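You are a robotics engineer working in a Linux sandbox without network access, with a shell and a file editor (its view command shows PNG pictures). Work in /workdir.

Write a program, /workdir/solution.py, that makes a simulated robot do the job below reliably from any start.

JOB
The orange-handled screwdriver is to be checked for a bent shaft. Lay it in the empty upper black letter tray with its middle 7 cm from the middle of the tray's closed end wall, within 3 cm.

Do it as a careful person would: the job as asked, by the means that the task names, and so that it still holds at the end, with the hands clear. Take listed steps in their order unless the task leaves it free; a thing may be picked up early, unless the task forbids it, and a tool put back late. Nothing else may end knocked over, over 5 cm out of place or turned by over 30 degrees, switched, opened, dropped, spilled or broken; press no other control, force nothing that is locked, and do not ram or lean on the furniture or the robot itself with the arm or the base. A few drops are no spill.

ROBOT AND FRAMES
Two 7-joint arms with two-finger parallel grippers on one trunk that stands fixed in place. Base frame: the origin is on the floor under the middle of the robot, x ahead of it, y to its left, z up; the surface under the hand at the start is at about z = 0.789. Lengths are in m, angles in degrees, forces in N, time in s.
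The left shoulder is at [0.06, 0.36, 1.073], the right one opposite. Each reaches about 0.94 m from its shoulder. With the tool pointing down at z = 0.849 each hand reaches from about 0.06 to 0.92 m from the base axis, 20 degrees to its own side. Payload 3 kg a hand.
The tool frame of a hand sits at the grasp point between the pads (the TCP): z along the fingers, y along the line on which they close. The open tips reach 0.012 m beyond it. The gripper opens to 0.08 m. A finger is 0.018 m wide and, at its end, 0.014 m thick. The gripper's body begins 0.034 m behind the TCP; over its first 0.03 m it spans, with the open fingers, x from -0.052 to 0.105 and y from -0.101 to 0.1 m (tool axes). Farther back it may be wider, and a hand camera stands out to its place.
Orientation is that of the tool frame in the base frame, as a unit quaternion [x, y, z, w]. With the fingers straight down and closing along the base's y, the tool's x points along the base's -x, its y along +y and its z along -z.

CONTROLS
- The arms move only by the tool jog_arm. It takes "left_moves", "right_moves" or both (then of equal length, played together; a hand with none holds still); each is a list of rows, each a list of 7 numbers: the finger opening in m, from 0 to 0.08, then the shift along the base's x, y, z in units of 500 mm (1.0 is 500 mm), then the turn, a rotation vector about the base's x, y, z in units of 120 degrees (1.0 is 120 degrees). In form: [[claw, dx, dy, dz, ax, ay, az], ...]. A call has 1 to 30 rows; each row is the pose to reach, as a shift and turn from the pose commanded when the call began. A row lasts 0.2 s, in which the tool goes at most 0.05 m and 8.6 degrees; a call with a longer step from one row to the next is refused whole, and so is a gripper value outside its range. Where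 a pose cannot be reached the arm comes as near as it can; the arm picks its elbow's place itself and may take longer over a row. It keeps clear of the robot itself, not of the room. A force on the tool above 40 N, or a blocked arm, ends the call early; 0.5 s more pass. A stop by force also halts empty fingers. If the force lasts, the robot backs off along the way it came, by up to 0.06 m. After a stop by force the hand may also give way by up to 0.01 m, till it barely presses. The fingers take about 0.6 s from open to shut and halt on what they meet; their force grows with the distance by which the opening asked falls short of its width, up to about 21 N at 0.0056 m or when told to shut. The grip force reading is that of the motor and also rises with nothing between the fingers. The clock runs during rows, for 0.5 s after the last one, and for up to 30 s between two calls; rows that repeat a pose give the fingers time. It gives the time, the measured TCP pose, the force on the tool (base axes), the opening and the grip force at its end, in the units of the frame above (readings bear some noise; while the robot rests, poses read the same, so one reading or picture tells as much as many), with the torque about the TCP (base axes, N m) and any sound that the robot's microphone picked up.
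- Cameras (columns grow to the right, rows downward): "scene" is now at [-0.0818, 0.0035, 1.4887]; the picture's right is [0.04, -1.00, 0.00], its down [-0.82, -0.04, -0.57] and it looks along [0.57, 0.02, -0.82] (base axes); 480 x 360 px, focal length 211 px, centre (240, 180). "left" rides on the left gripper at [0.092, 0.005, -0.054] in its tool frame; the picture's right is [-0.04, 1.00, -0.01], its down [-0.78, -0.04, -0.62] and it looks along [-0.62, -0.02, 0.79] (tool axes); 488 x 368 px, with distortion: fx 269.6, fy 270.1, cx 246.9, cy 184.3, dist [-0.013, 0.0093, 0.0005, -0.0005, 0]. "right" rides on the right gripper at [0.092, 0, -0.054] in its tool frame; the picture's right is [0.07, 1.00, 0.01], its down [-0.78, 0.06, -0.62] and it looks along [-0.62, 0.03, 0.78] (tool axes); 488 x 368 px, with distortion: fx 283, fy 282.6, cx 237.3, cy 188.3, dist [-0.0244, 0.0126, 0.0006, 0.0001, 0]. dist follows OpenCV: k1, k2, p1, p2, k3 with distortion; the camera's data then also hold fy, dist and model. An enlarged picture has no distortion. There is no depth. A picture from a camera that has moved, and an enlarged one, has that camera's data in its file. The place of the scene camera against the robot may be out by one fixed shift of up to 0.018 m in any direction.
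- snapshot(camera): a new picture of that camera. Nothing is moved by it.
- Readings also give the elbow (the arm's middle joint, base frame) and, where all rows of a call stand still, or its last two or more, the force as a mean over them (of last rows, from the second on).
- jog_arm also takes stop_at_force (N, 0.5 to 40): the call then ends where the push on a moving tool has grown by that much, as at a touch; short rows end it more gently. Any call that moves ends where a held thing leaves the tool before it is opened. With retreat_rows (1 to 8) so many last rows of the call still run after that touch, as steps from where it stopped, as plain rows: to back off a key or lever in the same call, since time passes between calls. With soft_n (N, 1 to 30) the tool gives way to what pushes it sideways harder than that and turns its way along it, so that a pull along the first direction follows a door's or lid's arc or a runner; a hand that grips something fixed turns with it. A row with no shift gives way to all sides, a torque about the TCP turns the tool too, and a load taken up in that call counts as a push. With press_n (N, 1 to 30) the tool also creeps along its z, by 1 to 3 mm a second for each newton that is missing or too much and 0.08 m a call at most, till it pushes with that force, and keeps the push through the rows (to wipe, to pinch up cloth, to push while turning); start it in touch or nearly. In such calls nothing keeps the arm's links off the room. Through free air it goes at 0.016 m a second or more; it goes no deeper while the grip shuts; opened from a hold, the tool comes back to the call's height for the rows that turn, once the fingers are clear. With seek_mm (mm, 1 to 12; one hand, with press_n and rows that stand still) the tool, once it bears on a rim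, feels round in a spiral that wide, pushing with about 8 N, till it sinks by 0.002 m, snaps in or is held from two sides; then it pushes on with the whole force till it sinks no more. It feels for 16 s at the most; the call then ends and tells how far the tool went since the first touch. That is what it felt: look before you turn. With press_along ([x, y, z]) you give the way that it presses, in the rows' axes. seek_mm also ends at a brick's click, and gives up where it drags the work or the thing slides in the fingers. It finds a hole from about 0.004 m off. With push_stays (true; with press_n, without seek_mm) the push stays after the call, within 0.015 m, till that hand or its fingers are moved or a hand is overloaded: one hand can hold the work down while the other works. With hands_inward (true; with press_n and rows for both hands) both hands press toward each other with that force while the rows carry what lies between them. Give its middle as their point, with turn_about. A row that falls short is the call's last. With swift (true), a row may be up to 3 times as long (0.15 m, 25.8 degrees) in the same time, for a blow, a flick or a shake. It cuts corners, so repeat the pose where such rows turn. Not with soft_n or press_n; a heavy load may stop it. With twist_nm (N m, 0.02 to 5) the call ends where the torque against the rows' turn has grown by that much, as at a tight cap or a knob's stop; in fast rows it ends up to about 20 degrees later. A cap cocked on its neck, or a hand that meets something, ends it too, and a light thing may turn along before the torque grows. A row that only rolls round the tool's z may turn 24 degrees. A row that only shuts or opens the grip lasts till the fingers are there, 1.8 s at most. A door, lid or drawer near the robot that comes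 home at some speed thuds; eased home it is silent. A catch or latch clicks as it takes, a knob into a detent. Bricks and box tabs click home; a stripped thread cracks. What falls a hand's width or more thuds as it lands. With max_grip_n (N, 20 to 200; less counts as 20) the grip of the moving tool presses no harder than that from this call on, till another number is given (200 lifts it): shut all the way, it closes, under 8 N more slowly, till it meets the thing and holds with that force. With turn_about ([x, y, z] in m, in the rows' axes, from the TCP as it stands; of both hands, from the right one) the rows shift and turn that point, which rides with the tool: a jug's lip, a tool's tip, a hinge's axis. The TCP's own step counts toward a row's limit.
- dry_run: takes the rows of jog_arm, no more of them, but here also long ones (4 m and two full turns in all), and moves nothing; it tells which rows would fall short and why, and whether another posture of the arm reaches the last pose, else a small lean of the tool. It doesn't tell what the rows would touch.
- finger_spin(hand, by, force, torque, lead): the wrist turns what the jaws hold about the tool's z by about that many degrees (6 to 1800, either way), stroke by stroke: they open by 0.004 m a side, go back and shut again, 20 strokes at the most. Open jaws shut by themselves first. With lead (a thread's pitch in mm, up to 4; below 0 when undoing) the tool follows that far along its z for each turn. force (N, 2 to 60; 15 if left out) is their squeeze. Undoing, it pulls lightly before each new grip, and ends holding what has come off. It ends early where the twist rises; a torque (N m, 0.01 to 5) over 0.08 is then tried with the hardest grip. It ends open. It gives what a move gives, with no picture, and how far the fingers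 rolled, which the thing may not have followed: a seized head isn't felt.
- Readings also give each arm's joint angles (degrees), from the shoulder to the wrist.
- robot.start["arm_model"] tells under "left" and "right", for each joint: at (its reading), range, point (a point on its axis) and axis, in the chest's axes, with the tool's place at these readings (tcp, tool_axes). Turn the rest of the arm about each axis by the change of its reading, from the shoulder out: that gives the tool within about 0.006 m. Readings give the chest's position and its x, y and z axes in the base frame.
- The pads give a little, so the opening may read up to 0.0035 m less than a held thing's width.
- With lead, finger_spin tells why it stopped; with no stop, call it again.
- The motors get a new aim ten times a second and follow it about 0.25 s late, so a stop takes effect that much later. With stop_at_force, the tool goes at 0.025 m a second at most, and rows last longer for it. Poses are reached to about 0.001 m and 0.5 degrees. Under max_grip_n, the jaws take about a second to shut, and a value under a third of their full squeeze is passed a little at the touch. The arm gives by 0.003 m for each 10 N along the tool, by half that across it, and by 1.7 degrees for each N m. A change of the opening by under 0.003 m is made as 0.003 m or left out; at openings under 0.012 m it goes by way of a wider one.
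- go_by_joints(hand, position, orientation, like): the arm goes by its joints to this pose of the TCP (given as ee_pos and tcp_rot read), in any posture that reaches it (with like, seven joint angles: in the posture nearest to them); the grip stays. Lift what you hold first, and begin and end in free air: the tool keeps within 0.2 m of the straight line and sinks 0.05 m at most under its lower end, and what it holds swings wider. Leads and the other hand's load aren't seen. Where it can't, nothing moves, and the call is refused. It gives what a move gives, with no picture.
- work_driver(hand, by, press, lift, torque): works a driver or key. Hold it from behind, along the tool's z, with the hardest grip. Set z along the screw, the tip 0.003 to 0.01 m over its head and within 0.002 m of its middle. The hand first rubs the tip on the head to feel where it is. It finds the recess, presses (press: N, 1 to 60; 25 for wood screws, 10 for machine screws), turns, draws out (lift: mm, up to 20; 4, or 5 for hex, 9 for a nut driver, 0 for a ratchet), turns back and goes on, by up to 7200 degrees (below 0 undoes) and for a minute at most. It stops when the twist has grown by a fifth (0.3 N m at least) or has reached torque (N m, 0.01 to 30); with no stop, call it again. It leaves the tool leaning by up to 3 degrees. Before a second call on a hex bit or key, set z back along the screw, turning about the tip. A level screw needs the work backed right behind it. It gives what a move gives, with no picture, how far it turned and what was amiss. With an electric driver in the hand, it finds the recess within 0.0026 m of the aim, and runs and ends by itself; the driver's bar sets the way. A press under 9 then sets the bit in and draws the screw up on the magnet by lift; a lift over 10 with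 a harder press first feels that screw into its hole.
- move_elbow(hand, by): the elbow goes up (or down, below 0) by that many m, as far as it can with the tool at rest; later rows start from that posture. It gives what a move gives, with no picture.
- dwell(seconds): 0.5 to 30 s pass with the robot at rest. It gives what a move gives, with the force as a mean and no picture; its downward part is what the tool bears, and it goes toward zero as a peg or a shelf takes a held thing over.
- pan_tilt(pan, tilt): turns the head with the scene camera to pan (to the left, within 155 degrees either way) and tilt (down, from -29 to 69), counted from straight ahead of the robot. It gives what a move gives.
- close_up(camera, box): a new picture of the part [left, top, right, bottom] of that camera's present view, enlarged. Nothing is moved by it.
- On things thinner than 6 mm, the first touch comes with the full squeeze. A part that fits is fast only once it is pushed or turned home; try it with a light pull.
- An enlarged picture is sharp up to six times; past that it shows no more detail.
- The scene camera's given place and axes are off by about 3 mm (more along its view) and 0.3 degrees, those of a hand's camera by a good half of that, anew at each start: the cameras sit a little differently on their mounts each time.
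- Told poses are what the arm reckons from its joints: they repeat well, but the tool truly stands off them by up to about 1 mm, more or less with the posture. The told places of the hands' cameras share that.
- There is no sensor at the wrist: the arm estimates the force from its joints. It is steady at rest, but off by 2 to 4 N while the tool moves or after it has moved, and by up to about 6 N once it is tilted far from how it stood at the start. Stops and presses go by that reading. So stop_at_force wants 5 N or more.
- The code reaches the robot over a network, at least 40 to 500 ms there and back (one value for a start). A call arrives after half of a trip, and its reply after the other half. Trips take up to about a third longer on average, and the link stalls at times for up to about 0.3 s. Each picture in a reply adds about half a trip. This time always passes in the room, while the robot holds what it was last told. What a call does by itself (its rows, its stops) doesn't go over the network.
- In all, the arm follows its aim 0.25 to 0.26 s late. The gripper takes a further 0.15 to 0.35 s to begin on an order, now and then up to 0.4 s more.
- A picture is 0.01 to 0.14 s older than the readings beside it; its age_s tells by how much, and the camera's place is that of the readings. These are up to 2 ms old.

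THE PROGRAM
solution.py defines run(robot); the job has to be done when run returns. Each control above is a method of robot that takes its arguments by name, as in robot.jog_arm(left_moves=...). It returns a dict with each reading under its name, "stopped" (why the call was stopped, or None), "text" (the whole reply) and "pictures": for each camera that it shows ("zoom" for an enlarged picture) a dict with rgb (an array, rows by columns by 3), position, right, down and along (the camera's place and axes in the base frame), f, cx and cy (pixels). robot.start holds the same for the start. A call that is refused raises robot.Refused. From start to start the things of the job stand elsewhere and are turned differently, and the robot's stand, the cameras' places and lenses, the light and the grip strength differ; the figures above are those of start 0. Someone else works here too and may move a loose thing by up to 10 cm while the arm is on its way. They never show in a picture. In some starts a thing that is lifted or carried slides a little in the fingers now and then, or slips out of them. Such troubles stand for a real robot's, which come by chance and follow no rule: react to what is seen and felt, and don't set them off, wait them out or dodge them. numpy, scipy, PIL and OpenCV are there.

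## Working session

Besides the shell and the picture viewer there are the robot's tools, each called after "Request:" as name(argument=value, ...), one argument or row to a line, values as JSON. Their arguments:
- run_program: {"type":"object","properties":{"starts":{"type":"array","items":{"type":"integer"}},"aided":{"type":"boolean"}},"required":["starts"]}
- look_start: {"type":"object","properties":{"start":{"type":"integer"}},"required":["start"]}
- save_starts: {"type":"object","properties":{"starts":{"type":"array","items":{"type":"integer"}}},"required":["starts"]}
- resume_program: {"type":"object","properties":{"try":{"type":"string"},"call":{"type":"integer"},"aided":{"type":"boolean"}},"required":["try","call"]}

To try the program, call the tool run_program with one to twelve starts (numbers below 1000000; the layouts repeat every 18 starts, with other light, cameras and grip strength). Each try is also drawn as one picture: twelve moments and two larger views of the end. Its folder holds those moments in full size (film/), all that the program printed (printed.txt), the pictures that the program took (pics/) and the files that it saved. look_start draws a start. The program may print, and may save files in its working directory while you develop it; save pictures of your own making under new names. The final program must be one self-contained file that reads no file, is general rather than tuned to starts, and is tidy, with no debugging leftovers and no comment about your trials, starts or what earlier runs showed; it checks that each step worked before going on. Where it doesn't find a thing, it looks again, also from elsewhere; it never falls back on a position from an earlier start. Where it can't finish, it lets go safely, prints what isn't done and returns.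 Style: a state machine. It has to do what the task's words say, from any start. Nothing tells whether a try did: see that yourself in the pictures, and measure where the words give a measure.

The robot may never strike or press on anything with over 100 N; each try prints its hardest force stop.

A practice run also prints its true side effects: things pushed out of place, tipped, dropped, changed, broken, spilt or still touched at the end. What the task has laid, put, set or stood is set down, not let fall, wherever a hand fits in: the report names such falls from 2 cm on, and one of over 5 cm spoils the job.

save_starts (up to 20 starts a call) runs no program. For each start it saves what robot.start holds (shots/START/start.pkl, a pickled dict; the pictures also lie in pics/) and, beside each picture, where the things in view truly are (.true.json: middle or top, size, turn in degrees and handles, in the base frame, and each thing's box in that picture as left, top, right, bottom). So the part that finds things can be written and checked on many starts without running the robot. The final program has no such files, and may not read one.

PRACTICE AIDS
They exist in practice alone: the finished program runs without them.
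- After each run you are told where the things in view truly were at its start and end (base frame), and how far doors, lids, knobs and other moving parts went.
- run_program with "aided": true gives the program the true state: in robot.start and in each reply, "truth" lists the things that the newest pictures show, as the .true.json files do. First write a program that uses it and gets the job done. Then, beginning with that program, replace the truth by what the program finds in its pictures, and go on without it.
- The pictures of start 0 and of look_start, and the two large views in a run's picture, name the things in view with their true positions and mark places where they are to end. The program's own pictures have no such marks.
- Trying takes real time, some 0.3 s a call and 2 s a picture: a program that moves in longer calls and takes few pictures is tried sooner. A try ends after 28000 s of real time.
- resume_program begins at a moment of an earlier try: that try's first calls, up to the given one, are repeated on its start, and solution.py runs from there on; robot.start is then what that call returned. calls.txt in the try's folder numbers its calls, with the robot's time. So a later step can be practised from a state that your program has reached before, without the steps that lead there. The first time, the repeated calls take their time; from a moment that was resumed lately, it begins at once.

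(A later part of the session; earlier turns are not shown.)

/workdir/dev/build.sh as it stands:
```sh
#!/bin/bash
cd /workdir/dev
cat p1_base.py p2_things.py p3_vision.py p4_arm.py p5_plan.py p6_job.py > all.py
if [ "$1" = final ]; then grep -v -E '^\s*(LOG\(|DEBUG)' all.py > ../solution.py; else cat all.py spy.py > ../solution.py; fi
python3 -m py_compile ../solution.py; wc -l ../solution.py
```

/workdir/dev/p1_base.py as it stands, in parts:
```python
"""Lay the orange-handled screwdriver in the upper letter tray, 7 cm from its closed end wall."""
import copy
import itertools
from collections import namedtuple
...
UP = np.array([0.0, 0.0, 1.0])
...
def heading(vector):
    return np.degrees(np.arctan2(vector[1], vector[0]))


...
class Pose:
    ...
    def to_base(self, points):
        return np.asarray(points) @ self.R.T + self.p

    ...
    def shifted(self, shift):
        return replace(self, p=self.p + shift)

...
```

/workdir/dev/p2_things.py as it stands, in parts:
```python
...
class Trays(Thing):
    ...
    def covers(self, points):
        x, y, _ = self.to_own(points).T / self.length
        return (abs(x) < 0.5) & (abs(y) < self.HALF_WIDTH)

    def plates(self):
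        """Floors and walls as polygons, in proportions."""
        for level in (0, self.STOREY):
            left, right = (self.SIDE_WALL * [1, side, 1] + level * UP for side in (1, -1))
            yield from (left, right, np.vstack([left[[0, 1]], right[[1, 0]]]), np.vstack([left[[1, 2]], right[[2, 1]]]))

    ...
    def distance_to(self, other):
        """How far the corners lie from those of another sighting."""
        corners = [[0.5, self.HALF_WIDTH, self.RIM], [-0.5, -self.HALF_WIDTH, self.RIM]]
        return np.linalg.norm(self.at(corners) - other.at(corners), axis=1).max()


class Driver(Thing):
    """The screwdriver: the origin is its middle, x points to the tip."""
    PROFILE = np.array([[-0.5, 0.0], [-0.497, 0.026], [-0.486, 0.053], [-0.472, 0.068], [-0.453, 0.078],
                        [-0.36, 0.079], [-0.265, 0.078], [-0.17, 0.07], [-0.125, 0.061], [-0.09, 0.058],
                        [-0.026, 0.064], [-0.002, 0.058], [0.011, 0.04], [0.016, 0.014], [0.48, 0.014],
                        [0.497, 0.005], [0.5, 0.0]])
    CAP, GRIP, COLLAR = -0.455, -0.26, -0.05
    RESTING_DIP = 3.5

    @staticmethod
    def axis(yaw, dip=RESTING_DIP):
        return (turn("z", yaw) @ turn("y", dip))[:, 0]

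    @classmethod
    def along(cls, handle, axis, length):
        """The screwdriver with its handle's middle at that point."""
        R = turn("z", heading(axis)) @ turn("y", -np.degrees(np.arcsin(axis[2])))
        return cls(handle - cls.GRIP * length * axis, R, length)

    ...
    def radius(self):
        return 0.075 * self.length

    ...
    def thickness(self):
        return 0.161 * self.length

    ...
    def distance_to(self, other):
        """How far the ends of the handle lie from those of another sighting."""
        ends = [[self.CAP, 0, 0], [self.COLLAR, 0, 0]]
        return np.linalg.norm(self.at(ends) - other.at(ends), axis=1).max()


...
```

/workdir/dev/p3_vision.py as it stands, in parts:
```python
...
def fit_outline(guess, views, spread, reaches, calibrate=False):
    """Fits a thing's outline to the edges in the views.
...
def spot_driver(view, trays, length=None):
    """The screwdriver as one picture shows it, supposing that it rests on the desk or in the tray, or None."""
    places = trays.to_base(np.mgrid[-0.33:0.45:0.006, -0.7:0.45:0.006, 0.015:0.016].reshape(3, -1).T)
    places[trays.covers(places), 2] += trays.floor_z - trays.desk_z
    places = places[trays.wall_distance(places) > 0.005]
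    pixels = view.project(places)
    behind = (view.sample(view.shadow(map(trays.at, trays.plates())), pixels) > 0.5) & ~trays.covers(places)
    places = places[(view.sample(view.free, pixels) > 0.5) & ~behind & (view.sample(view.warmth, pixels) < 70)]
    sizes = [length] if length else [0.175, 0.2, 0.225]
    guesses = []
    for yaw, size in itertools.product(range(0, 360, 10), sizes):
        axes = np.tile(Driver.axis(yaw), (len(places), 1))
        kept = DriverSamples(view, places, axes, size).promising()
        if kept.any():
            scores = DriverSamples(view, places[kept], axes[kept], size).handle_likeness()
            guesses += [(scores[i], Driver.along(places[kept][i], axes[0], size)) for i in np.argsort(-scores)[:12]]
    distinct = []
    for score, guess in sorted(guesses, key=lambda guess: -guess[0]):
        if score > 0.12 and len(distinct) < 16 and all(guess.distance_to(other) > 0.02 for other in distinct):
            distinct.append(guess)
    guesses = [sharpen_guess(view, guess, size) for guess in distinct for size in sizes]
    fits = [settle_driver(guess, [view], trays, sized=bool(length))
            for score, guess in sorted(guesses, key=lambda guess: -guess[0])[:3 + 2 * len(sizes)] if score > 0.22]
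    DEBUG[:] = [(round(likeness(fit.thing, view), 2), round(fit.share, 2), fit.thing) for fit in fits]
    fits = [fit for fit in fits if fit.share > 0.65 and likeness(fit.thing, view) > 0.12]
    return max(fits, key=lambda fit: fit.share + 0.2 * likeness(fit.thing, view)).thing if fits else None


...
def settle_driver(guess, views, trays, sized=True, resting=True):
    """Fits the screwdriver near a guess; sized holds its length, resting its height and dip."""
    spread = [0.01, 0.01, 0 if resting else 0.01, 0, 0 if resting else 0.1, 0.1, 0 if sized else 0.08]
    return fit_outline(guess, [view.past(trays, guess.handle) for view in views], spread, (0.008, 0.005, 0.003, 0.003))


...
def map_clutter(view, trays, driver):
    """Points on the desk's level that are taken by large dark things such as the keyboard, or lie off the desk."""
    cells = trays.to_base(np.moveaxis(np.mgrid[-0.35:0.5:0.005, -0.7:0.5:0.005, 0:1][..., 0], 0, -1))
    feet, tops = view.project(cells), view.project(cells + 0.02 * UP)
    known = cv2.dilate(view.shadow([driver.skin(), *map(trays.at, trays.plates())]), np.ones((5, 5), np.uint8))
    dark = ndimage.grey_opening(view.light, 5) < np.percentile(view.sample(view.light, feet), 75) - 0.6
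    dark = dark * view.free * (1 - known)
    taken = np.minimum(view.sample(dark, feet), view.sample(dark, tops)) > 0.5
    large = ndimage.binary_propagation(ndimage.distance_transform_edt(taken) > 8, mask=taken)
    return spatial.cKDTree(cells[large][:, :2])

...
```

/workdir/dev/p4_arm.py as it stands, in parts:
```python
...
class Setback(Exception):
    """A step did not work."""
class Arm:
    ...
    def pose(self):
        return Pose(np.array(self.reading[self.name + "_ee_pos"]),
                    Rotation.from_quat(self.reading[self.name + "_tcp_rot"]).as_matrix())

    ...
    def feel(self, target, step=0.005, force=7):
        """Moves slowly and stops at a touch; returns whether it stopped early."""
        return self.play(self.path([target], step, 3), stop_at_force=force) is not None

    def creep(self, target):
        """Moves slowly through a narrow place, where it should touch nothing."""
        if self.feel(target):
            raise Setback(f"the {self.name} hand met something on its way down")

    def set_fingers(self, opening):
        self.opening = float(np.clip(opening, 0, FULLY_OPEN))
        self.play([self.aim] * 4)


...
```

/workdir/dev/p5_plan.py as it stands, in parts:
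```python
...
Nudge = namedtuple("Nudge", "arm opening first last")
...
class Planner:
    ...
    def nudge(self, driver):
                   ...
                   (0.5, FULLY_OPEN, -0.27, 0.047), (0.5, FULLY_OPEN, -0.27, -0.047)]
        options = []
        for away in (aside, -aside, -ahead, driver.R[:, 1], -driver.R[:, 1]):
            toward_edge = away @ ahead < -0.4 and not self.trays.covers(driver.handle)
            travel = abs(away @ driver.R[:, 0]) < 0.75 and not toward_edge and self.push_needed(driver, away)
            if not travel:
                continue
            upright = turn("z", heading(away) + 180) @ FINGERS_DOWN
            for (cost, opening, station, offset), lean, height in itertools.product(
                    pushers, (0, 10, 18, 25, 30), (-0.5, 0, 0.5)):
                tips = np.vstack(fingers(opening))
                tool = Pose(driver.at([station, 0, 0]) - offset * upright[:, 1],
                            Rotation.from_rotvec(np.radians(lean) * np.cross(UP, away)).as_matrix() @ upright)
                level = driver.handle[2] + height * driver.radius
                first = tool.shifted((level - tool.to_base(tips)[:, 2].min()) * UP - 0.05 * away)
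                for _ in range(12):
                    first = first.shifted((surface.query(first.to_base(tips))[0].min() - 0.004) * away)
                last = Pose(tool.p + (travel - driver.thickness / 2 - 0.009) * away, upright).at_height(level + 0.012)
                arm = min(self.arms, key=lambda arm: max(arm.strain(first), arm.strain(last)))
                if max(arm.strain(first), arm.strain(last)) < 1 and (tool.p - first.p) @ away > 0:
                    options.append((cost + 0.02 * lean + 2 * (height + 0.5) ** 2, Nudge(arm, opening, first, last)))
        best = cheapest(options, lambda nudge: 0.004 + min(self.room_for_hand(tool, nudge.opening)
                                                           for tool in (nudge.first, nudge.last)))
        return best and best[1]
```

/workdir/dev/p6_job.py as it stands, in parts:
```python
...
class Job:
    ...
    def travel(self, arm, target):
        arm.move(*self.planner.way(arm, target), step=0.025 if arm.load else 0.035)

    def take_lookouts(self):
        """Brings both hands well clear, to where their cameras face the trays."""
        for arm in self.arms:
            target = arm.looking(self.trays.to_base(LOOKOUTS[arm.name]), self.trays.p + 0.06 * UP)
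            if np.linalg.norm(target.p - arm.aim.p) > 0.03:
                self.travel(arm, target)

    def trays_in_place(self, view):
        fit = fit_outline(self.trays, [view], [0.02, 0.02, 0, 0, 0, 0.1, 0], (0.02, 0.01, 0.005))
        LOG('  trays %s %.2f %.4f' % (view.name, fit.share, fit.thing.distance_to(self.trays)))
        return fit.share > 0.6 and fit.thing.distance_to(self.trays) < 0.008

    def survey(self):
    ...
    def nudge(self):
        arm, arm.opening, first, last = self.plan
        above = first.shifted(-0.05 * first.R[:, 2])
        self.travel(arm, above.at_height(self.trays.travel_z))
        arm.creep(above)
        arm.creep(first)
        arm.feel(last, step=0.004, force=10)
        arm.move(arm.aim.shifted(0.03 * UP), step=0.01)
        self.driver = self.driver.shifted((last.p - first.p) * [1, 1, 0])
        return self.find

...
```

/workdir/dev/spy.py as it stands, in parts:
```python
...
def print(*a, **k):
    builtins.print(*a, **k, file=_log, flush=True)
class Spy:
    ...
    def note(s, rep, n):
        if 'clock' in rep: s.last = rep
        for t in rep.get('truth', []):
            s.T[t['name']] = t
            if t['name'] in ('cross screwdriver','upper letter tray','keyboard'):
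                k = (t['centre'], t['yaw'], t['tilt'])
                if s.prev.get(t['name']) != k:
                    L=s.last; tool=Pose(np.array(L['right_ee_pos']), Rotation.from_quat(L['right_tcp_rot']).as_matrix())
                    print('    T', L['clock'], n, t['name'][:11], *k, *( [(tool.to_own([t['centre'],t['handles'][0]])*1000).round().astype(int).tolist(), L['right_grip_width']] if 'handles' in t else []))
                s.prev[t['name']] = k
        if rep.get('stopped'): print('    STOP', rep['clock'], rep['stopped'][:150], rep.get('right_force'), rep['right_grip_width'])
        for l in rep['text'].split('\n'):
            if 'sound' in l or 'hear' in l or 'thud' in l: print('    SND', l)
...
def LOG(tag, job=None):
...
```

View /workdir/runs/007_start1/film.png

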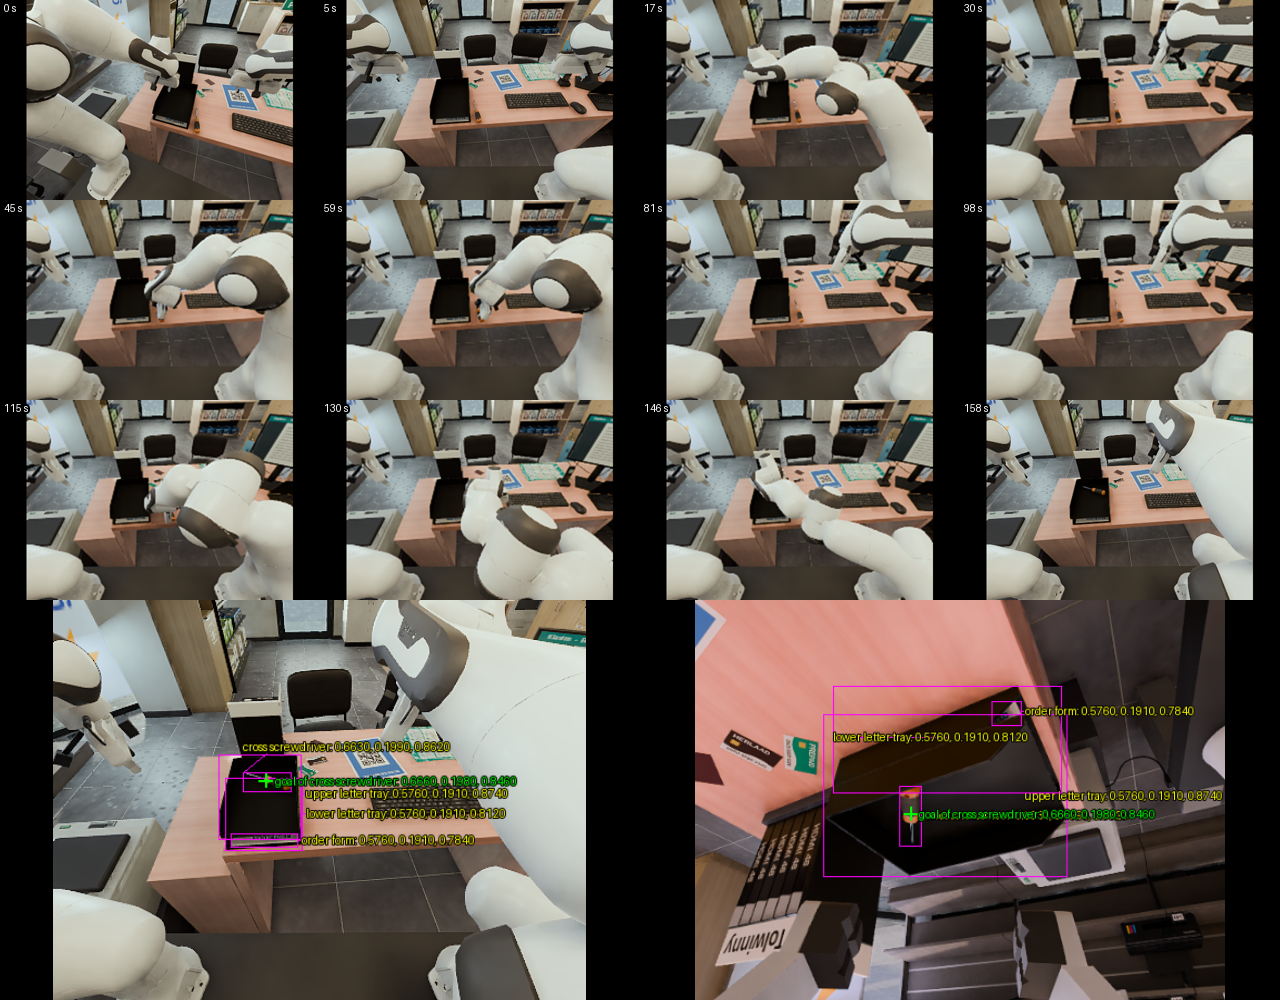

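```bash
cd /workdir && python3 - <<'EOF'
import pickle
for r in ('007_start1','007_start0','007_start17'):
    last=None
    for i,p in enumerate(pickle.load(open(f'runs/{r}/pics.pkl','rb'))):
        x=p['reading']; k=x['right_elbow']
        if k!=last: print(r,i,p['tag'],x['right_ee_pos'],k,x['right_joint angles'])
        last=k
s=pickle.load(open('shots/0/start.pkl','rb'))
print([j['range'] for j in s['arm_model']['right']['joints']] if 'joints' in s['arm_model']['right'] else s['arm_model']['right'].keys())
EOF
```

```text
007_start1 0 survey [0.3999, -0.4001, 1.1497] [-0.0811, -0.3858, 1.3669] [5.0, -40.3, -9.3, 143.5, -6.2, 76.5, -0.7]
007_start1 2 survey [0.4519, -0.1427, 1.1597] [0.0069, -0.4141, 1.3911] [35.0, -27.6, -9.5, 137.0, 11.2, 58.2, -45.9]
007_start1 4 find [0.434, -0.156, 1.1797] [-0.0151, -0.4283, 1.384] [34.6, -32.3, -9.4, 137.8, 9.9, 61.8, -44.8]
007_start1 8 find [0.4333, -0.1567, 1.1776] [-0.0011, -0.4531, 1.3799] [44.0, -33.5, -17.2, 138.1, 4.2, 61.4, -40.0]
007_start1 12 find [0.434, -0.157, 1.18] [0.0001, -0.456, 1.379] [45.1, -33.7, -18.2, 137.7, 3.8, 61.6, -39.6]
007_start1 16 find [0.4335, -0.1573, 1.18] [0.004, -0.4639, 1.3771] [47.8, -34.4, -20.5, 137.9, 2.1, 61.4, -38.5]
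007_start1 20 find [0.4338, -0.1571, 1.1807] [0.009, -0.471, 1.376] [50.4, -34.8, -22.5, 137.7, 0.4, 61.6, -36.8]
007_start1 24 find [0.4333, -0.157, 1.1807] [-0.059, -0.181, 1.3189] [139.4, 50.6, -135.4, 133.3, 51.4, 86.1, -77.6]
007_start1 28 grasp [0.4774, -0.0831, 0.9598] [0.023, -0.0881, 1.25] [115.2, 56.6, -92.6, 126.7, 59.1, 77.3, -22.8]
007_start1 29 grasp [0.4758, -0.0831, 0.8411] [0.045, -0.062, 1.207] [108.4, 61.6, -76.9, 128.2, 71.4, 67.8, -27.2]
007_start1 30 grasp [0.4756, -0.0836, 0.8007] [0.058, -0.0561, 1.1918] [105.3, 63.1, -71.1, 127.2, 75.1, 64.3, -28.4]
007_start1 31 carry [0.4756, -0.0834, 0.961] [0.0222, -0.089, 1.2521] [115.5, 56.3, -92.7, 126.9, 58.8, 77.2, -22.8]
007_start1 32 carry [0.6341, 0.152, 0.9607] [0.222, -0.0882, 1.153] [73.3, 69.8, -67.9, 53.0, 51.4, 85.3, -33.6]
007_start1 34 set_down [0.6339, 0.1514, 0.8749] [0.217, -0.077, 1.12] [74.4, 75.3, -65.3, 56.9, 54.3, 78.0, -34.3]
007_start1 35 find [0.4342, -0.1559, 1.1799] [-0.0588, -0.1871, 1.323] [140.5, 49.4, -135.6, 133.2, 50.4, 85.1, -76.9]
007_start0 0 survey [0.3996, -0.3999, 1.1501] [-0.0801, -0.3749, 1.3678] [1.9, -40.1, -6.8, 143.6, -4.5, 76.4, -2.3]
007_start0 2 survey [0.5153, -0.2333, 1.1516] [0.0339, -0.3921, 1.3971] [25.3, -20.8, -12.3, 130.7, 8.5, 61.8, -51.9]
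007_start0 4 find [0.48, -0.2372, 1.1796] [-0.002, -0.408, 1.39] [25.4, -28.0, -11.5, 132.9, 6.9, 66.2, -49.4]
007_start0 8 grasp [0.494, -0.1384, 0.9685] [0.124, -0.33, 1.3919] [21.3, -2.0, 3.4, 137.7, 13.6, 44.6, 24.7]
007_start0 9 grasp [0.4944, -0.1377, 0.8485] [0.2011, -0.298, 1.3611] [21.2, 13.6, 4.9, 139.7, 18.1, 27.3, 19.3]
007_start0 10 find [0.4796, -0.2374, 1.1806] [-0.0031, -0.4069, 1.3899] [25.1, -28.0, -11.4, 132.8, 7.0, 66.2, -49.8]
007_start0 14 grasp [0.5523, -0.2116, 0.9692] [0.17, -0.3279, 1.379] [18.6, 5.9, -3.4, 125.6, 6.6, 56.9, 28.3]
007_start0 15 grasp [0.5527, -0.2089, 0.8479] [0.2341, -0.3059, 1.3439] [18.2, 19.2, -2.2, 128.2, 9.2, 41.1, 25.7]
007_start0 16 grasp [0.5518, -0.2099, 0.8082] [0.2558, -0.3002, 1.327] [17.8, 24.3, -1.6, 127.9, 10.2, 36.4, 24.6]
007_start0 17 carry [0.5519, -0.2099, 0.9688] [0.1699, -0.328, 1.3791] [18.0, 5.9, -2.6, 125.6, 6.6, 56.9, 28.4]
007_start0 18 carry [0.6791, 0.1505, 0.97] [0.2968, -0.181, 1.2081] [36.7, 50.9, 1.5, 58.0, 9.6, 63.6, 84.8]
007_start0 20 set_down [0.6791, 0.1505, 0.8842] [0.306, -0.174, 1.1801] [36.7, 56.3, 1.8, 61.2, 10.2, 55.1, 83.3]
007_start0 21 find [0.4788, -0.2372, 1.1797] [-0.008, -0.389, 1.3911] [17.5, -27.6, -4.9, 132.9, 10.4, 66.7, -52.6]
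007_start17 0 survey [0.4006, -0.3998, 1.1496] [-0.079, -0.3729, 1.3679] [1.5, -39.9, -6.5, 143.5, -4.2, 76.1, -2.7]
007_start17 2 survey [0.5036, -0.1991, 1.159] [0.021, -0.402, 1.394] [29.6, -24.0, -12.1, 134.2, 9.0, 56.0, -60.0]
007_start17 4 find [0.4901, -0.2012, 1.1492] [0.01, -0.4069, 1.3919] [29.2, -26.1, -11.5, 137.4, 8.8, 55.0, -59.8]
007_start17 43 grasp [0.7959, -0.0686, 0.9223] [0.34, -0.2371, 1.188] [26.9, 55.1, -12.1, 57.1, 18.5, 66.3, 19.5]
007_start17 44 grasp [0.7943, -0.0662, 0.8098] [0.3538, -0.2321, 1.137] [26.2, 64.3, -10.1, 57.0, 19.3, 57.0, 18.1]
007_start17 45 grasp [0.7928, -0.066, 0.7693] [0.3581, -0.231, 1.1119] [25.8, 68.8, -9.4, 54.9, 19.4, 54.5, 18.4]
007_start17 46 carry [0.7927, -0.0657, 0.9214] [0.3371, -0.2351, 1.1919] [27.6, 54.2, -12.5, 59.0, 19.1, 65.1, 19.5]
007_start17 47 carry [0.6923, 0.1078, 0.9216] [0.2929, -0.1719, 1.2041] [39.9, 51.7, -3.3, 62.7, -4.6, 61.2, -31.7]
007_start17 49 set_down [0.6929, 0.1073, 0.8389] [0.301, -0.162, 1.1679] [40.7, 58.5, -4.8, 63.2, -3.3, 54.0, -31.5]
007_start17 50 find [0.4907, -0.1989, 1.1479] [0.011, -0.4042, 1.393] [28.6, -25.7, -10.8, 137.4, 9.6, 54.7, -60.5]
dict_keys(['at', 'range', 'point', 'axis', 'slides', 'tcp', 'tool_axes'])
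```

```bash
cd /workdir/dev && python3 - <<'EOF'
def sub(f,a,b):
    s=open(f).read(); assert s.count(a)==1,(f,a,s.count(a)); open(f,'w').write(s.replace(a,b))
sub('p3_vision.py','''    places = trays.to_base(np.mgrid[-0.33:0.45:0.006, -0.7:0.45:0.006, 0.015:0.016].reshape(3, -1).T)
    places[trays.covers(places), 2] += trays.floor_z - trays.desk_z
''','''    places = trays.to_base(np.mgrid[-0.33:0.45:0.006, -0.7:0.45:0.006, 0:1].reshape(3, -1).T)
    places[:, 2] = trays.ground_z(places) + Driver.RADIUS * (length or 0.2)
''')
sub('p3_vision.py','''    spread = [0.01, 0.01, 0 if resting''','''    if resting:
        handle = np.r_[guess.handle[:2], trays.ground_z(guess.handle) + guess.radius]
        guess = Driver.along(handle, Driver.axis(heading(guess.R[:, 0])), guess.length)
    spread = [0.01, 0.01, 0 if resting''')
sub('p3_vision.py','''    """Points on the desk's level that are taken by large dark things such as the keyboard, or lie off the desk."""
    cells = trays.to_base(np.moveaxis(np.mgrid[-0.35:0.5:0.005, -0.7:0.5:0.005, 0:1][..., 0], 0, -1))
''','''    """The points of the desk beside and behind the trays that large dark things take up, such as the keyboard."""
    nearest = -trays.length / 2 - 0.02
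    cells = trays.to_base(np.moveaxis(np.mgrid[nearest:0.4:0.005, -0.7:0.5:0.005, 0:1][..., 0], 0, -1))
''')
sub('p2_things.py','''    def plates(self):
        """Floors''','''    def ground_z(self, points):
        return np.where(self.covers(points), self.floor_z, self.desk_z)

    def plates(self):
        """Floors''')
sub('p2_things.py','''    RESTING_DIP = 3.5
''','''    RADIUS, THICKNESS = 0.075, 0.161
    RESTING_DIP = 3.5
''')
sub('p2_things.py','return 0.075 * self.length','return self.RADIUS * self.length')
sub('p2_things.py','return 0.161 * self.length','return self.THICKNESS * self.length')
sub('p5_plan.py','''            for (cost, opening, station, offset), lean, height in itertools.product(
                    pushers, (0, 10, 18, 25, 30), (-0.5, 0, 0.5)):''','''            for (cost, opening, station, offset), lean, height, gap in itertools.product(
                    pushers, (0, 10, 18, 25, 30), (-0.5, 0, 0.5), (0.009, 0.005)):''')
sub('p5_plan.py','.min() - 0.004) * away)','.min() - gap) * away)')
sub('p5_plan.py','''                    options.append((cost + 0.02 * lean + 2 * (height + 0.5) ** 2, Nudge(arm, opening, first, last)))''','''                    cost += 0.02 * lean + 2 * (height + 0.5) ** 2 - 150 * gap
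                    options.append((cost, Nudge(arm, opening, first, last)))''')
sub('p6_job.py','''        fit = fit_outline(self.trays, [view], [0.02, 0.02, 0, 0, 0, 0.1, 0], (0.02, 0.01, 0.005))
        LOG('  trays %s %.2f %.4f' % (view.name, fit.share, fit.thing.distance_to(self.trays)))
        return fit.share > 0.6 and fit.thing.distance_to(self.trays) < 0.008
''','''        near, far = (fit_outline(self.trays, [view], [0.02, 0.02, 0, 0, 0, 0.1, 0], reaches)
                     for reaches in ((0.005,), (0.04, 0.02, 0.01, 0.005)))
        LOG('  trays %s %.2f %.4f far %.2f' % (view.name, near.share, near.thing.distance_to(self.trays), far.share))
        return near.share > max(0.7, far.share - 0.08) and near.thing.distance_to(self.trays) < 0.007
''')
sub('p6_job.py','''        arm.creep(first)
        arm.feel(last, step=0.004, force=10)
''','''        if arm.feel(first) and np.linalg.norm(arm.pose.p - first.p) > 0.012:
            raise Setback("the fingers met something before they were beside the handle")
        arm.feel(last.shifted((arm.pose.p[2] - first.p[2]) * UP), step=0.004, force=10)
''')
sub('p6_job.py','''                self.travel(arm, target)

    def trays_in''','''                self.travel(arm, target)
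                arm.regain_posture()

    def trays_in''')
sub('p4_arm.py','''    def set_fingers(self''','''    def regain_posture(self):
        """In free air, brings the elbow back up if it has wandered off, as it would hide the desk from the head."""
        now, at_start = (np.array(reading[self.name + "_joint angles"]) for reading in (self.reading, self.robot.start))
        if abs(now - at_start)[2] > 60 and not self.load:
            with contextlib.suppress(self.robot.Refused):
                self.reading = self.robot.go_by_joints(
                    hand=self.name, position=self.aim.p.tolist(), like=at_start.tolist(),
                    orientation=Rotation.from_matrix(self.aim.R).as_quat().tolist())
                self.aim = self.pose
                LOG('  posture %s -> %s' % (now, self.reading[self.name + "_joint angles"]))

    def set_fingers(self''')
sub('p1_base.py','import copy\n','import contextlib\nimport copy\n')
sub('spy.py',"if s.prev.get(t['name']) != k:","o = s.prev.get(t['name'])\n                if o and np.abs(np.subtract(o[0],k[0])).max()<0.0025 and abs(o[1]-k[1])<2.5: continue\n                if True:")
sub('spy.py',"rep['stopped'][:150]","rep['stopped'].replace('the force on the tool changed by as much as was asked; the commanded pose now lies on the row\\'s line, as far along as the tool got','force')")
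EOF
cat > sub.py <<'EOF'
def sub(f,a,b):
    f='/workdir/dev/'+f; s=open(f).read(); assert s.count(a)==1,(f,a,s.count(a)); open(f,'w').write(s.replace(a,b))
def between(f,a,b,new):
    f='/workdir/dev/'+f; s=open(f).read(); i=s.index(a); j=s.index(b,i); open(f,'w').write(s[:i]+new+s[j:])
EOF
./build.sh
```

```text
1239 ../solution.py
```

Request:
run_program(
  starts=[1,4,5,6,10,11,13,16,19,21,33,34],
  aided=true,
)

```text
start 1: the program ran to its end; ended at 91 s after 54 calls; force stops 0; side effects: none; picture: runs/008_start1/film.png
truly, at the start (base frame, m): cross screwdriver middle [0.516, 0.021, 0.797], turned 12.0 degrees; upper letter tray inside top [0.576, 0.191, 0.846], turned 5.0 degrees; upper letter tray middle [0.576, 0.191, 0.874], turned 5.0 degrees; lower letter tray middle [0.576, 0.191, 0.812], turned 5.0 degrees; order form middle [0.576, 0.191, 0.784], its own corners [[0.737, 0.094, 0.784], [0.72, 0.311, 0.784], [0.414, 0.287, 0.784], [0.431, 0.07, 0.784]], 100% lying open; keyboard middle [0.614, -0.429, 0.794], turned -87.0 degrees; HDMI cable box middle [0.831, 0.229, 0.915], turned 95.0 degrees; HDMI cable box middle [0.861, 0.232, 0.915], turned 95.0 degrees; prepaid card middle [0.809, 0.049, 0.781], turned 48.0 degrees; cable display middle [0.9, 0.233, 0.936], turned 95.0 degrees; HDMI cable box middle [0.891, 0.235, 0.915], turned 95.0 degrees; payment leaflet middle [0.9, -0.24, 0.781], its own corners [[1.076, -0.307, 0.781], [1.022, -0.097, 0.781], [0.724, -0.174, 0.781], [0.779, -0.384, 0.781]], 100% lying open
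truly, at the end (base frame, m): cross screwdriver middle [0.667, 0.2, 0.862], turned 60.0 degrees; upper letter tray inside top [0.576, 0.191, 0.846], turned 5.0 degrees; upper letter tray middle [0.576, 0.191, 0.874], turned 5.0 degrees; lower letter tray middle [0.576, 0.191, 0.812], turned 5.0 degrees; order form middle [0.576, 0.191, 0.784], its own corners [[0.737, 0.095, 0.784], [0.72, 0.311, 0.784], [0.414, 0.287, 0.784], [0.431, 0.07, 0.784]], 100% lying open

start 4: the program ran to its end; ended at 83 s after 43 calls; force stops 0; side effects: none; picture: runs/008_start4/film.png
truly, at the start (base frame, m): cross screwdriver middle [0.558, -0.113, 0.755], turned 19.0 degrees; upper letter tray inside top [0.612, 0.183, 0.802], turned 6.0 degrees; upper letter tray middle [0.612, 0.183, 0.828], turned 6.0 degrees; keyboard middle [0.641, -0.38, 0.753], turned -101.0 degrees; lower letter tray middle [0.612, 0.183, 0.77], turned 6.0 degrees; order form middle [0.612, 0.183, 0.744], its own corners [[0.766, 0.097, 0.744], [0.744, 0.3, 0.744], [0.458, 0.27, 0.744], [0.479, 0.067, 0.744]], 100% lying open; HDMI cable box middle [0.834, 0.18, 0.867], turned 99.0 degrees; HDMI cable box middle [0.862, 0.185, 0.867], turned 99.0 degrees
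truly, at the end (base frame, m): cross screwdriver middle [0.689, 0.192, 0.817], turned 67.0 degrees; upper letter tray inside top [0.612, 0.184, 0.802], turned 6.0 degrees; upper letter tray middle [0.612, 0.184, 0.828], turned 6.0 degrees

start 5: the program ran to its end; ended at 79 s after 46 calls; force stops 0; side effects: none; picture: runs/008_start5/film.png
truly, at the start (base frame, m): cross screwdriver middle [0.537, -0.197, 0.736], turned 16.0 degrees; upper letter tray inside top [0.612, 0.117, 0.783], turned 0.0 degrees; upper letter tray middle [0.612, 0.117, 0.809], turned 0.0 degrees; HDMI cable box middle [0.877, 0.142, 0.847], turned 79.0 degrees; lower letter tray middle [0.611, 0.117, 0.751], turned 0.0 degrees; HDMI cable box middle [0.905, 0.136, 0.847], turned 79.0 degrees; order form middle [0.611, 0.117, 0.726], its own corners [[0.755, 0.017, 0.726], [0.753, 0.219, 0.726], [0.468, 0.216, 0.726], [0.47, 0.015, 0.726]], 100% lying open; HDMI cable box middle [0.932, 0.131, 0.847], turned 79.0 degrees; cable display middle [0.94, 0.127, 0.867], turned 79.0 degrees; HDMI cable box middle [0.96, 0.126, 0.847], turned 79.0 degrees; keyboard middle [0.606, -0.46, 0.735], turned -92.0 degrees; HDMI cable box middle [0.987, 0.121, 0.847], turned 79.0 degrees; HDMI cable box middle [1.014, 0.116, 0.847], turned 79.0 degrees; prepaid card middle [0.843, -0.041, 0.723], turned 84.0 degrees
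truly, at the end (base frame, m): cross screwdriver middle [0.688, 0.115, 0.797], turned -58.0 degrees; upper letter tray inside top [0.612, 0.117, 0.783], turned 0.0 degrees; upper letter tray middle [0.612, 0.117, 0.809], turned 0.0 degrees

start 6: the program ran to its end; ended at 92 s after 60 calls; force stops 0; side effects: none; picture: runs/008_start6/film.png
truly, at the start (base frame, m): cross screwdriver middle [0.779, -0.095, 0.809], turned -12.0 degrees; upper letter tray inside top [0.678, 0.139, 0.86], turned -1.0 degrees; upper letter tray middle [0.678, 0.139, 0.888], turned -1.0 degrees; order form middle [0.678, 0.139, 0.798], its own corners [[0.831, 0.028, 0.798], [0.833, 0.245, 0.798], [0.526, 0.249, 0.798], [0.523, 0.032, 0.798]], 100% lying open; lower letter tray middle [0.678, 0.139, 0.826], turned -1.0 degrees; keyboard middle [0.66, -0.482, 0.808], turned -93.0 degrees; payment leaflet middle [0.962, -0.32, 0.795], its own corners [[1.131, -0.402, 0.795], [1.096, -0.188, 0.795], [0.793, -0.237, 0.795], [0.828, -0.452, 0.795]], 100% lying open; prepaid card middle [0.925, -0.045, 0.795], turned 44.0 degrees; HDMI cable box middle [0.952, 0.137, 0.929], turned 78.0 degrees
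truly, at the end (base frame, m): cross screwdriver middle [0.769, 0.136, 0.874], turned 54.0 degrees; upper letter tray inside top [0.678, 0.139, 0.86], turned -1.0 degrees; upper letter tray middle [0.678, 0.139, 0.888], turned -1.0 degrees

start 10: the program ran to its end; ended at 83 s after 54 calls; force stops 0; side effects: none; picture: runs/008_start10/film.png
truly, at the start (base frame, m): cross screwdriver middle [0.623, -0.201, 0.73], turned 0.0 degrees; upper letter tray inside top [0.637, 0.048, 0.773], turned -3.0 degrees; upper letter tray middle [0.637, 0.048, 0.798], turned -3.0 degrees; keyboard middle [0.587, -0.518, 0.726], turned -82.0 degrees; lower letter tray middle [0.637, 0.048, 0.742], turned -3.0 degrees; order form middle [0.637, 0.048, 0.717], its own corners [[0.771, -0.056, 0.717], [0.78, 0.14, 0.718], [0.503, 0.152, 0.718], [0.494, -0.044, 0.717]], 100% lying open; HDMI cable box middle [0.859, 0.035, 0.836], turned 87.0 degrees; HDMI cable box middle [0.886, 0.033, 0.836], turned 87.0 degrees; prepaid card middle [0.834, -0.145, 0.715], turned 61.0 degrees
truly, at the end (base frame, m): cross screwdriver middle [0.716, 0.043, 0.789], turned -69.0 degrees; upper letter tray inside top [0.637, 0.048, 0.773], turned -3.0 degrees; upper letter tray middle [0.637, 0.048, 0.798], turned -3.0 degrees

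start 11: the program ran to its end; ended at 117 s after 59 calls; force stops 0; side effects: none; picture: runs/008_start11/film.png
truly, at the start (base frame, m): cross screwdriver middle [0.652, -0.175, 0.724], turned 17.0 degrees; upper letter tray inside top [0.677, 0.073, 0.767], turned -2.0 degrees; upper letter tray middle [0.677, 0.073, 0.792], turned -2.0 degrees; keyboard middle [0.629, -0.462, 0.721], turned -96.0 degrees; order form middle [0.677, 0.073, 0.712], its own corners [[0.811, -0.03, 0.712], [0.818, 0.165, 0.712], [0.542, 0.176, 0.712], [0.535, -0.019, 0.711]], 100% lying open; lower letter tray middle [0.677, 0.073, 0.736], turned -2.0 degrees; payment leaflet middle [0.921, -0.346, 0.709], its own corners [[1.071, -0.424, 0.709], [1.045, -0.23, 0.709], [0.771, -0.268, 0.709], [0.798, -0.461, 0.709]], 100% lying open; prepaid card middle [0.897, -0.097, 0.709], turned -175.0 degrees
truly, at the end (base frame, m): cross screwdriver middle [0.755, 0.07, 0.782], turned 54.0 degrees; upper letter tray inside top [0.677, 0.073, 0.767], turned -2.0 degrees; upper letter tray middle [0.677, 0.073, 0.792], turned -2.0 degrees

start 13: the program ran to its end; ended at 75 s after 43 calls; force stops 0; side effects: none; picture: runs/008_start13/film.png
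truly, at the start (base frame, m): cross screwdriver middle [0.688, -0.13, 0.818], turned 2.0 degrees; upper letter tray inside top [0.585, 0.162, 0.867], turned 7.0 degrees; upper letter tray middle [0.585, 0.162, 0.896], turned 7.0 degrees; lower letter tray middle [0.585, 0.162, 0.832], turned 7.0 degrees; order form middle [0.585, 0.162, 0.804], its own corners [[0.754, 0.071, 0.804], [0.727, 0.291, 0.805], [0.416, 0.253, 0.805], [0.443, 0.033, 0.804]], 100% lying open; keyboard middle [0.651, -0.468, 0.815], turned -85.0 degrees; HDMI cable box middle [0.867, 0.173, 0.938], turned 107.0 degrees; prepaid card middle [0.838, -0.032, 0.801], turned 53.0 degrees; HDMI cable box middle [0.896, 0.182, 0.938], turned 107.0 degrees; HDMI cable box middle [0.925, 0.191, 0.938], turned 107.0 degrees; payment leaflet middle [0.934, -0.264, 0.801], its own corners [[1.116, -0.324, 0.801], [1.052, -0.112, 0.801], [0.752, -0.203, 0.801], [0.817, -0.415, 0.801]], 100% lying open; cable display middle [0.935, 0.192, 0.959], turned 107.0 degrees; HDMI cable box middle [0.954, 0.2, 0.938], turned 107.0 degrees
truly, at the end (base frame, m): cross screwdriver middle [0.676, 0.172, 0.884], turned 67.0 degrees; upper letter tray inside top [0.585, 0.162, 0.867], turned 7.0 degrees; upper letter tray middle [0.585, 0.162, 0.896], turned 7.0 degrees

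start 16: the program ran to its end; ended at 165 s after 107 calls; force stops 0; side effects: none; picture: runs/008_start16/film.png
truly, at the start (base frame, m): cross screwdriver middle [0.869, -0.104, 0.815], turned 6.0 degrees; upper letter tray inside top [0.65, 0.179, 0.865], turned 6.0 degrees; upper letter tray middle [0.65, 0.179, 0.893], turned 6.0 degrees; keyboard middle [0.703, -0.443, 0.813], turned -86.0 degrees; lower letter tray middle [0.65, 0.179, 0.83], turned 6.0 degrees; order form middle [0.65, 0.179, 0.803], its own corners [[0.815, 0.086, 0.802], [0.792, 0.304, 0.803], [0.485, 0.272, 0.803], [0.507, 0.055, 0.802]], 100% lying open; HDMI cable box middle [0.907, 0.223, 0.934], turned 94.0 degrees; HDMI cable box middle [0.937, 0.225, 0.934], turned 94.0 degrees; HDMI cable box middle [0.967, 0.228, 0.934], turned 94.0 degrees; cable display middle [0.977, 0.226, 0.955], turned 94.0 degrees; prepaid card middle [0.878, 0.007, 0.8], turned 16.0 degrees; payment leaflet middle [0.986, -0.246, 0.799], its own corners [[1.165, -0.309, 0.799], [1.105, -0.099, 0.799], [0.808, -0.184, 0.8], [0.867, -0.394, 0.8]], 100% lying open; HDMI cable box middle [0.997, 0.23, 0.934], turned 94.0 degrees
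truly, at the end (base frame, m): cross screwdriver middle [0.884, -0.031, 0.815], turned 21.0 degrees; upper letter tray inside top [0.65, 0.179, 0.865], turned 6.0 degrees; upper letter tray middle [0.65, 0.179, 0.893], turned 6.0 degrees

start 19: the program ran to its end; ended at 99 s after 55 calls; force stops 0; side effects: none; picture: runs/008_start19/film.png
truly, at the start (base frame, m): cross screwdriver middle [0.516, 0.021, 0.797], turned 12.0 degrees; upper letter tray inside top [0.576, 0.191, 0.846], turned 5.0 degrees; upper letter tray middle [0.576, 0.191, 0.874], turned 5.0 degrees; keyboard middle [0.614, -0.429, 0.794], turned -87.0 degrees; payment leaflet middle [0.9, -0.24, 0.781], its own corners [[1.076, -0.307, 0.781], [1.022, -0.097, 0.781], [0.724, -0.174, 0.781], [0.779, -0.384, 0.781]], 100% lying open; lower letter tray middle [0.576, 0.191, 0.812], turned 5.0 degrees; order form middle [0.576, 0.191, 0.784], its own corners [[0.737, 0.094, 0.784], [0.72, 0.311, 0.784], [0.414, 0.287, 0.784], [0.431, 0.07, 0.784]], 100% lying open; prepaid card middle [0.809, 0.049, 0.781], turned 48.0 degrees; top-up card middle [0.882, 0.007, 0.781], turned 111.0 degrees; HDMI cable box middle [0.831, 0.229, 0.915], turned 95.0 degrees; HDMI cable box middle [0.861, 0.232, 0.915], turned 95.0 degrees; HDMI cable box middle [0.891, 0.235, 0.915], turned 95.0 degrees; cable display middle [0.9, 0.233, 0.936], turned 95.0 degrees
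truly, at the end (base frame, m): cross screwdriver middle [0.664, 0.197, 0.862], turned 58.0 degrees; upper letter tray inside top [0.576, 0.191, 0.846], turned 5.0 degrees; upper letter tray middle [0.576, 0.191, 0.874], turned 5.0 degrees

start 21: the program ran to its end; ended at 106 s after 54 calls; force stops 0; side effects: none; picture: runs/008_start21/film.png
truly, at the start (base frame, m): cross screwdriver middle [0.547, -0.117, 0.809], turned 12.0 degrees; upper letter tray inside top [0.646, 0.063, 0.859], turned -2.0 degrees; upper letter tray middle [0.646, 0.063, 0.887], turned -2.0 degrees; order form middle [0.646, 0.063, 0.797], its own corners [[0.796, -0.052, 0.797], [0.804, 0.166, 0.798], [0.496, 0.177, 0.798], [0.488, -0.041, 0.797]], 100% lying open; lower letter tray middle [0.646, 0.063, 0.825], turned -2.0 degrees; keyboard middle [0.614, -0.559, 0.807], turned -94.0 degrees
truly, at the end (base frame, m): cross screwdriver middle [0.734, 0.06, 0.874], turned 52.0 degrees; upper letter tray inside top [0.646, 0.063, 0.859], turned -2.0 degrees; upper letter tray middle [0.646, 0.063, 0.887], turned -2.0 degrees

start 33: the program ran to its end; ended at 50 s after 26 calls; force stops 0; side effects: none; picture: runs/008_start33/film.png
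truly, at the start (base frame, m): cross screwdriver middle [0.691, -0.143, 0.749], turned 0.0 degrees; upper letter tray inside top [0.639, 0.047, 0.796], turned -6.0 degrees; upper letter tray middle [0.639, 0.047, 0.822], turned -6.0 degrees; order form middle [0.639, 0.047, 0.738], its own corners [[0.772, -0.07, 0.737], [0.794, 0.133, 0.738], [0.507, 0.164, 0.738], [0.485, -0.039, 0.737]], 100% lying open; lower letter tray middle [0.639, 0.047, 0.763], turned -6.0 degrees; keyboard middle [0.591, -0.52, 0.747], turned -93.0 degrees; payment leaflet middle [0.863, -0.408, 0.735], its own corners [[1.014, -0.5, 0.735], [1.001, -0.297, 0.735], [0.713, -0.316, 0.735], [0.726, -0.519, 0.735]], 100% lying open; HDMI cable box middle [0.912, 0.036, 0.861], turned 67.0 degrees; prepaid card middle [0.836, -0.117, 0.735], turned -136.0 degrees; top-up card middle [0.893, -0.193, 0.735], turned 111.0 degrees; HDMI cable box middle [0.938, 0.025, 0.861], turned 67.0 degrees
truly, at the end (base frame, m): cross screwdriver middle [0.634, -0.103, 0.749], turned -1.0 degrees; upper letter tray inside top [0.639, 0.047, 0.796], turned -6.0 degrees; upper letter tray middle [0.639, 0.047, 0.822], turned -6.0 degrees

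start 34: the program ran to its end; ended at 86 s after 47 calls; force stops 0; side effects: none; picture: runs/008_start34/film.png
truly, at the start (base frame, m): cross screwdriver middle [0.869, -0.104, 0.815], turned 6.0 degrees; upper letter tray inside top [0.65, 0.179, 0.865], turned 6.0 degrees; upper letter tray middle [0.65, 0.179, 0.893], turned 6.0 degrees; lower letter tray middle [0.65, 0.179, 0.83], turned 6.0 degrees; order form middle [0.65, 0.179, 0.803], its own corners [[0.815, 0.086, 0.802], [0.792, 0.304, 0.803], [0.485, 0.272, 0.803], [0.507, 0.055, 0.802]], 100% lying open; keyboard middle [0.703, -0.443, 0.813], turned -86.0 degrees; HDMI cable box middle [0.907, 0.223, 0.934], turned 94.0 degrees; HDMI cable box middle [0.937, 0.225, 0.934], turned 94.0 degrees
truly, at the end (base frame, m): cross screwdriver middle [0.742, 0.191, 0.88], turned 71.0 degrees; upper letter tray inside top [0.65, 0.179, 0.865], turned 6.0 degrees; upper letter tray middle [0.65, 0.179, 0.893], turned 6.0 degrees
```

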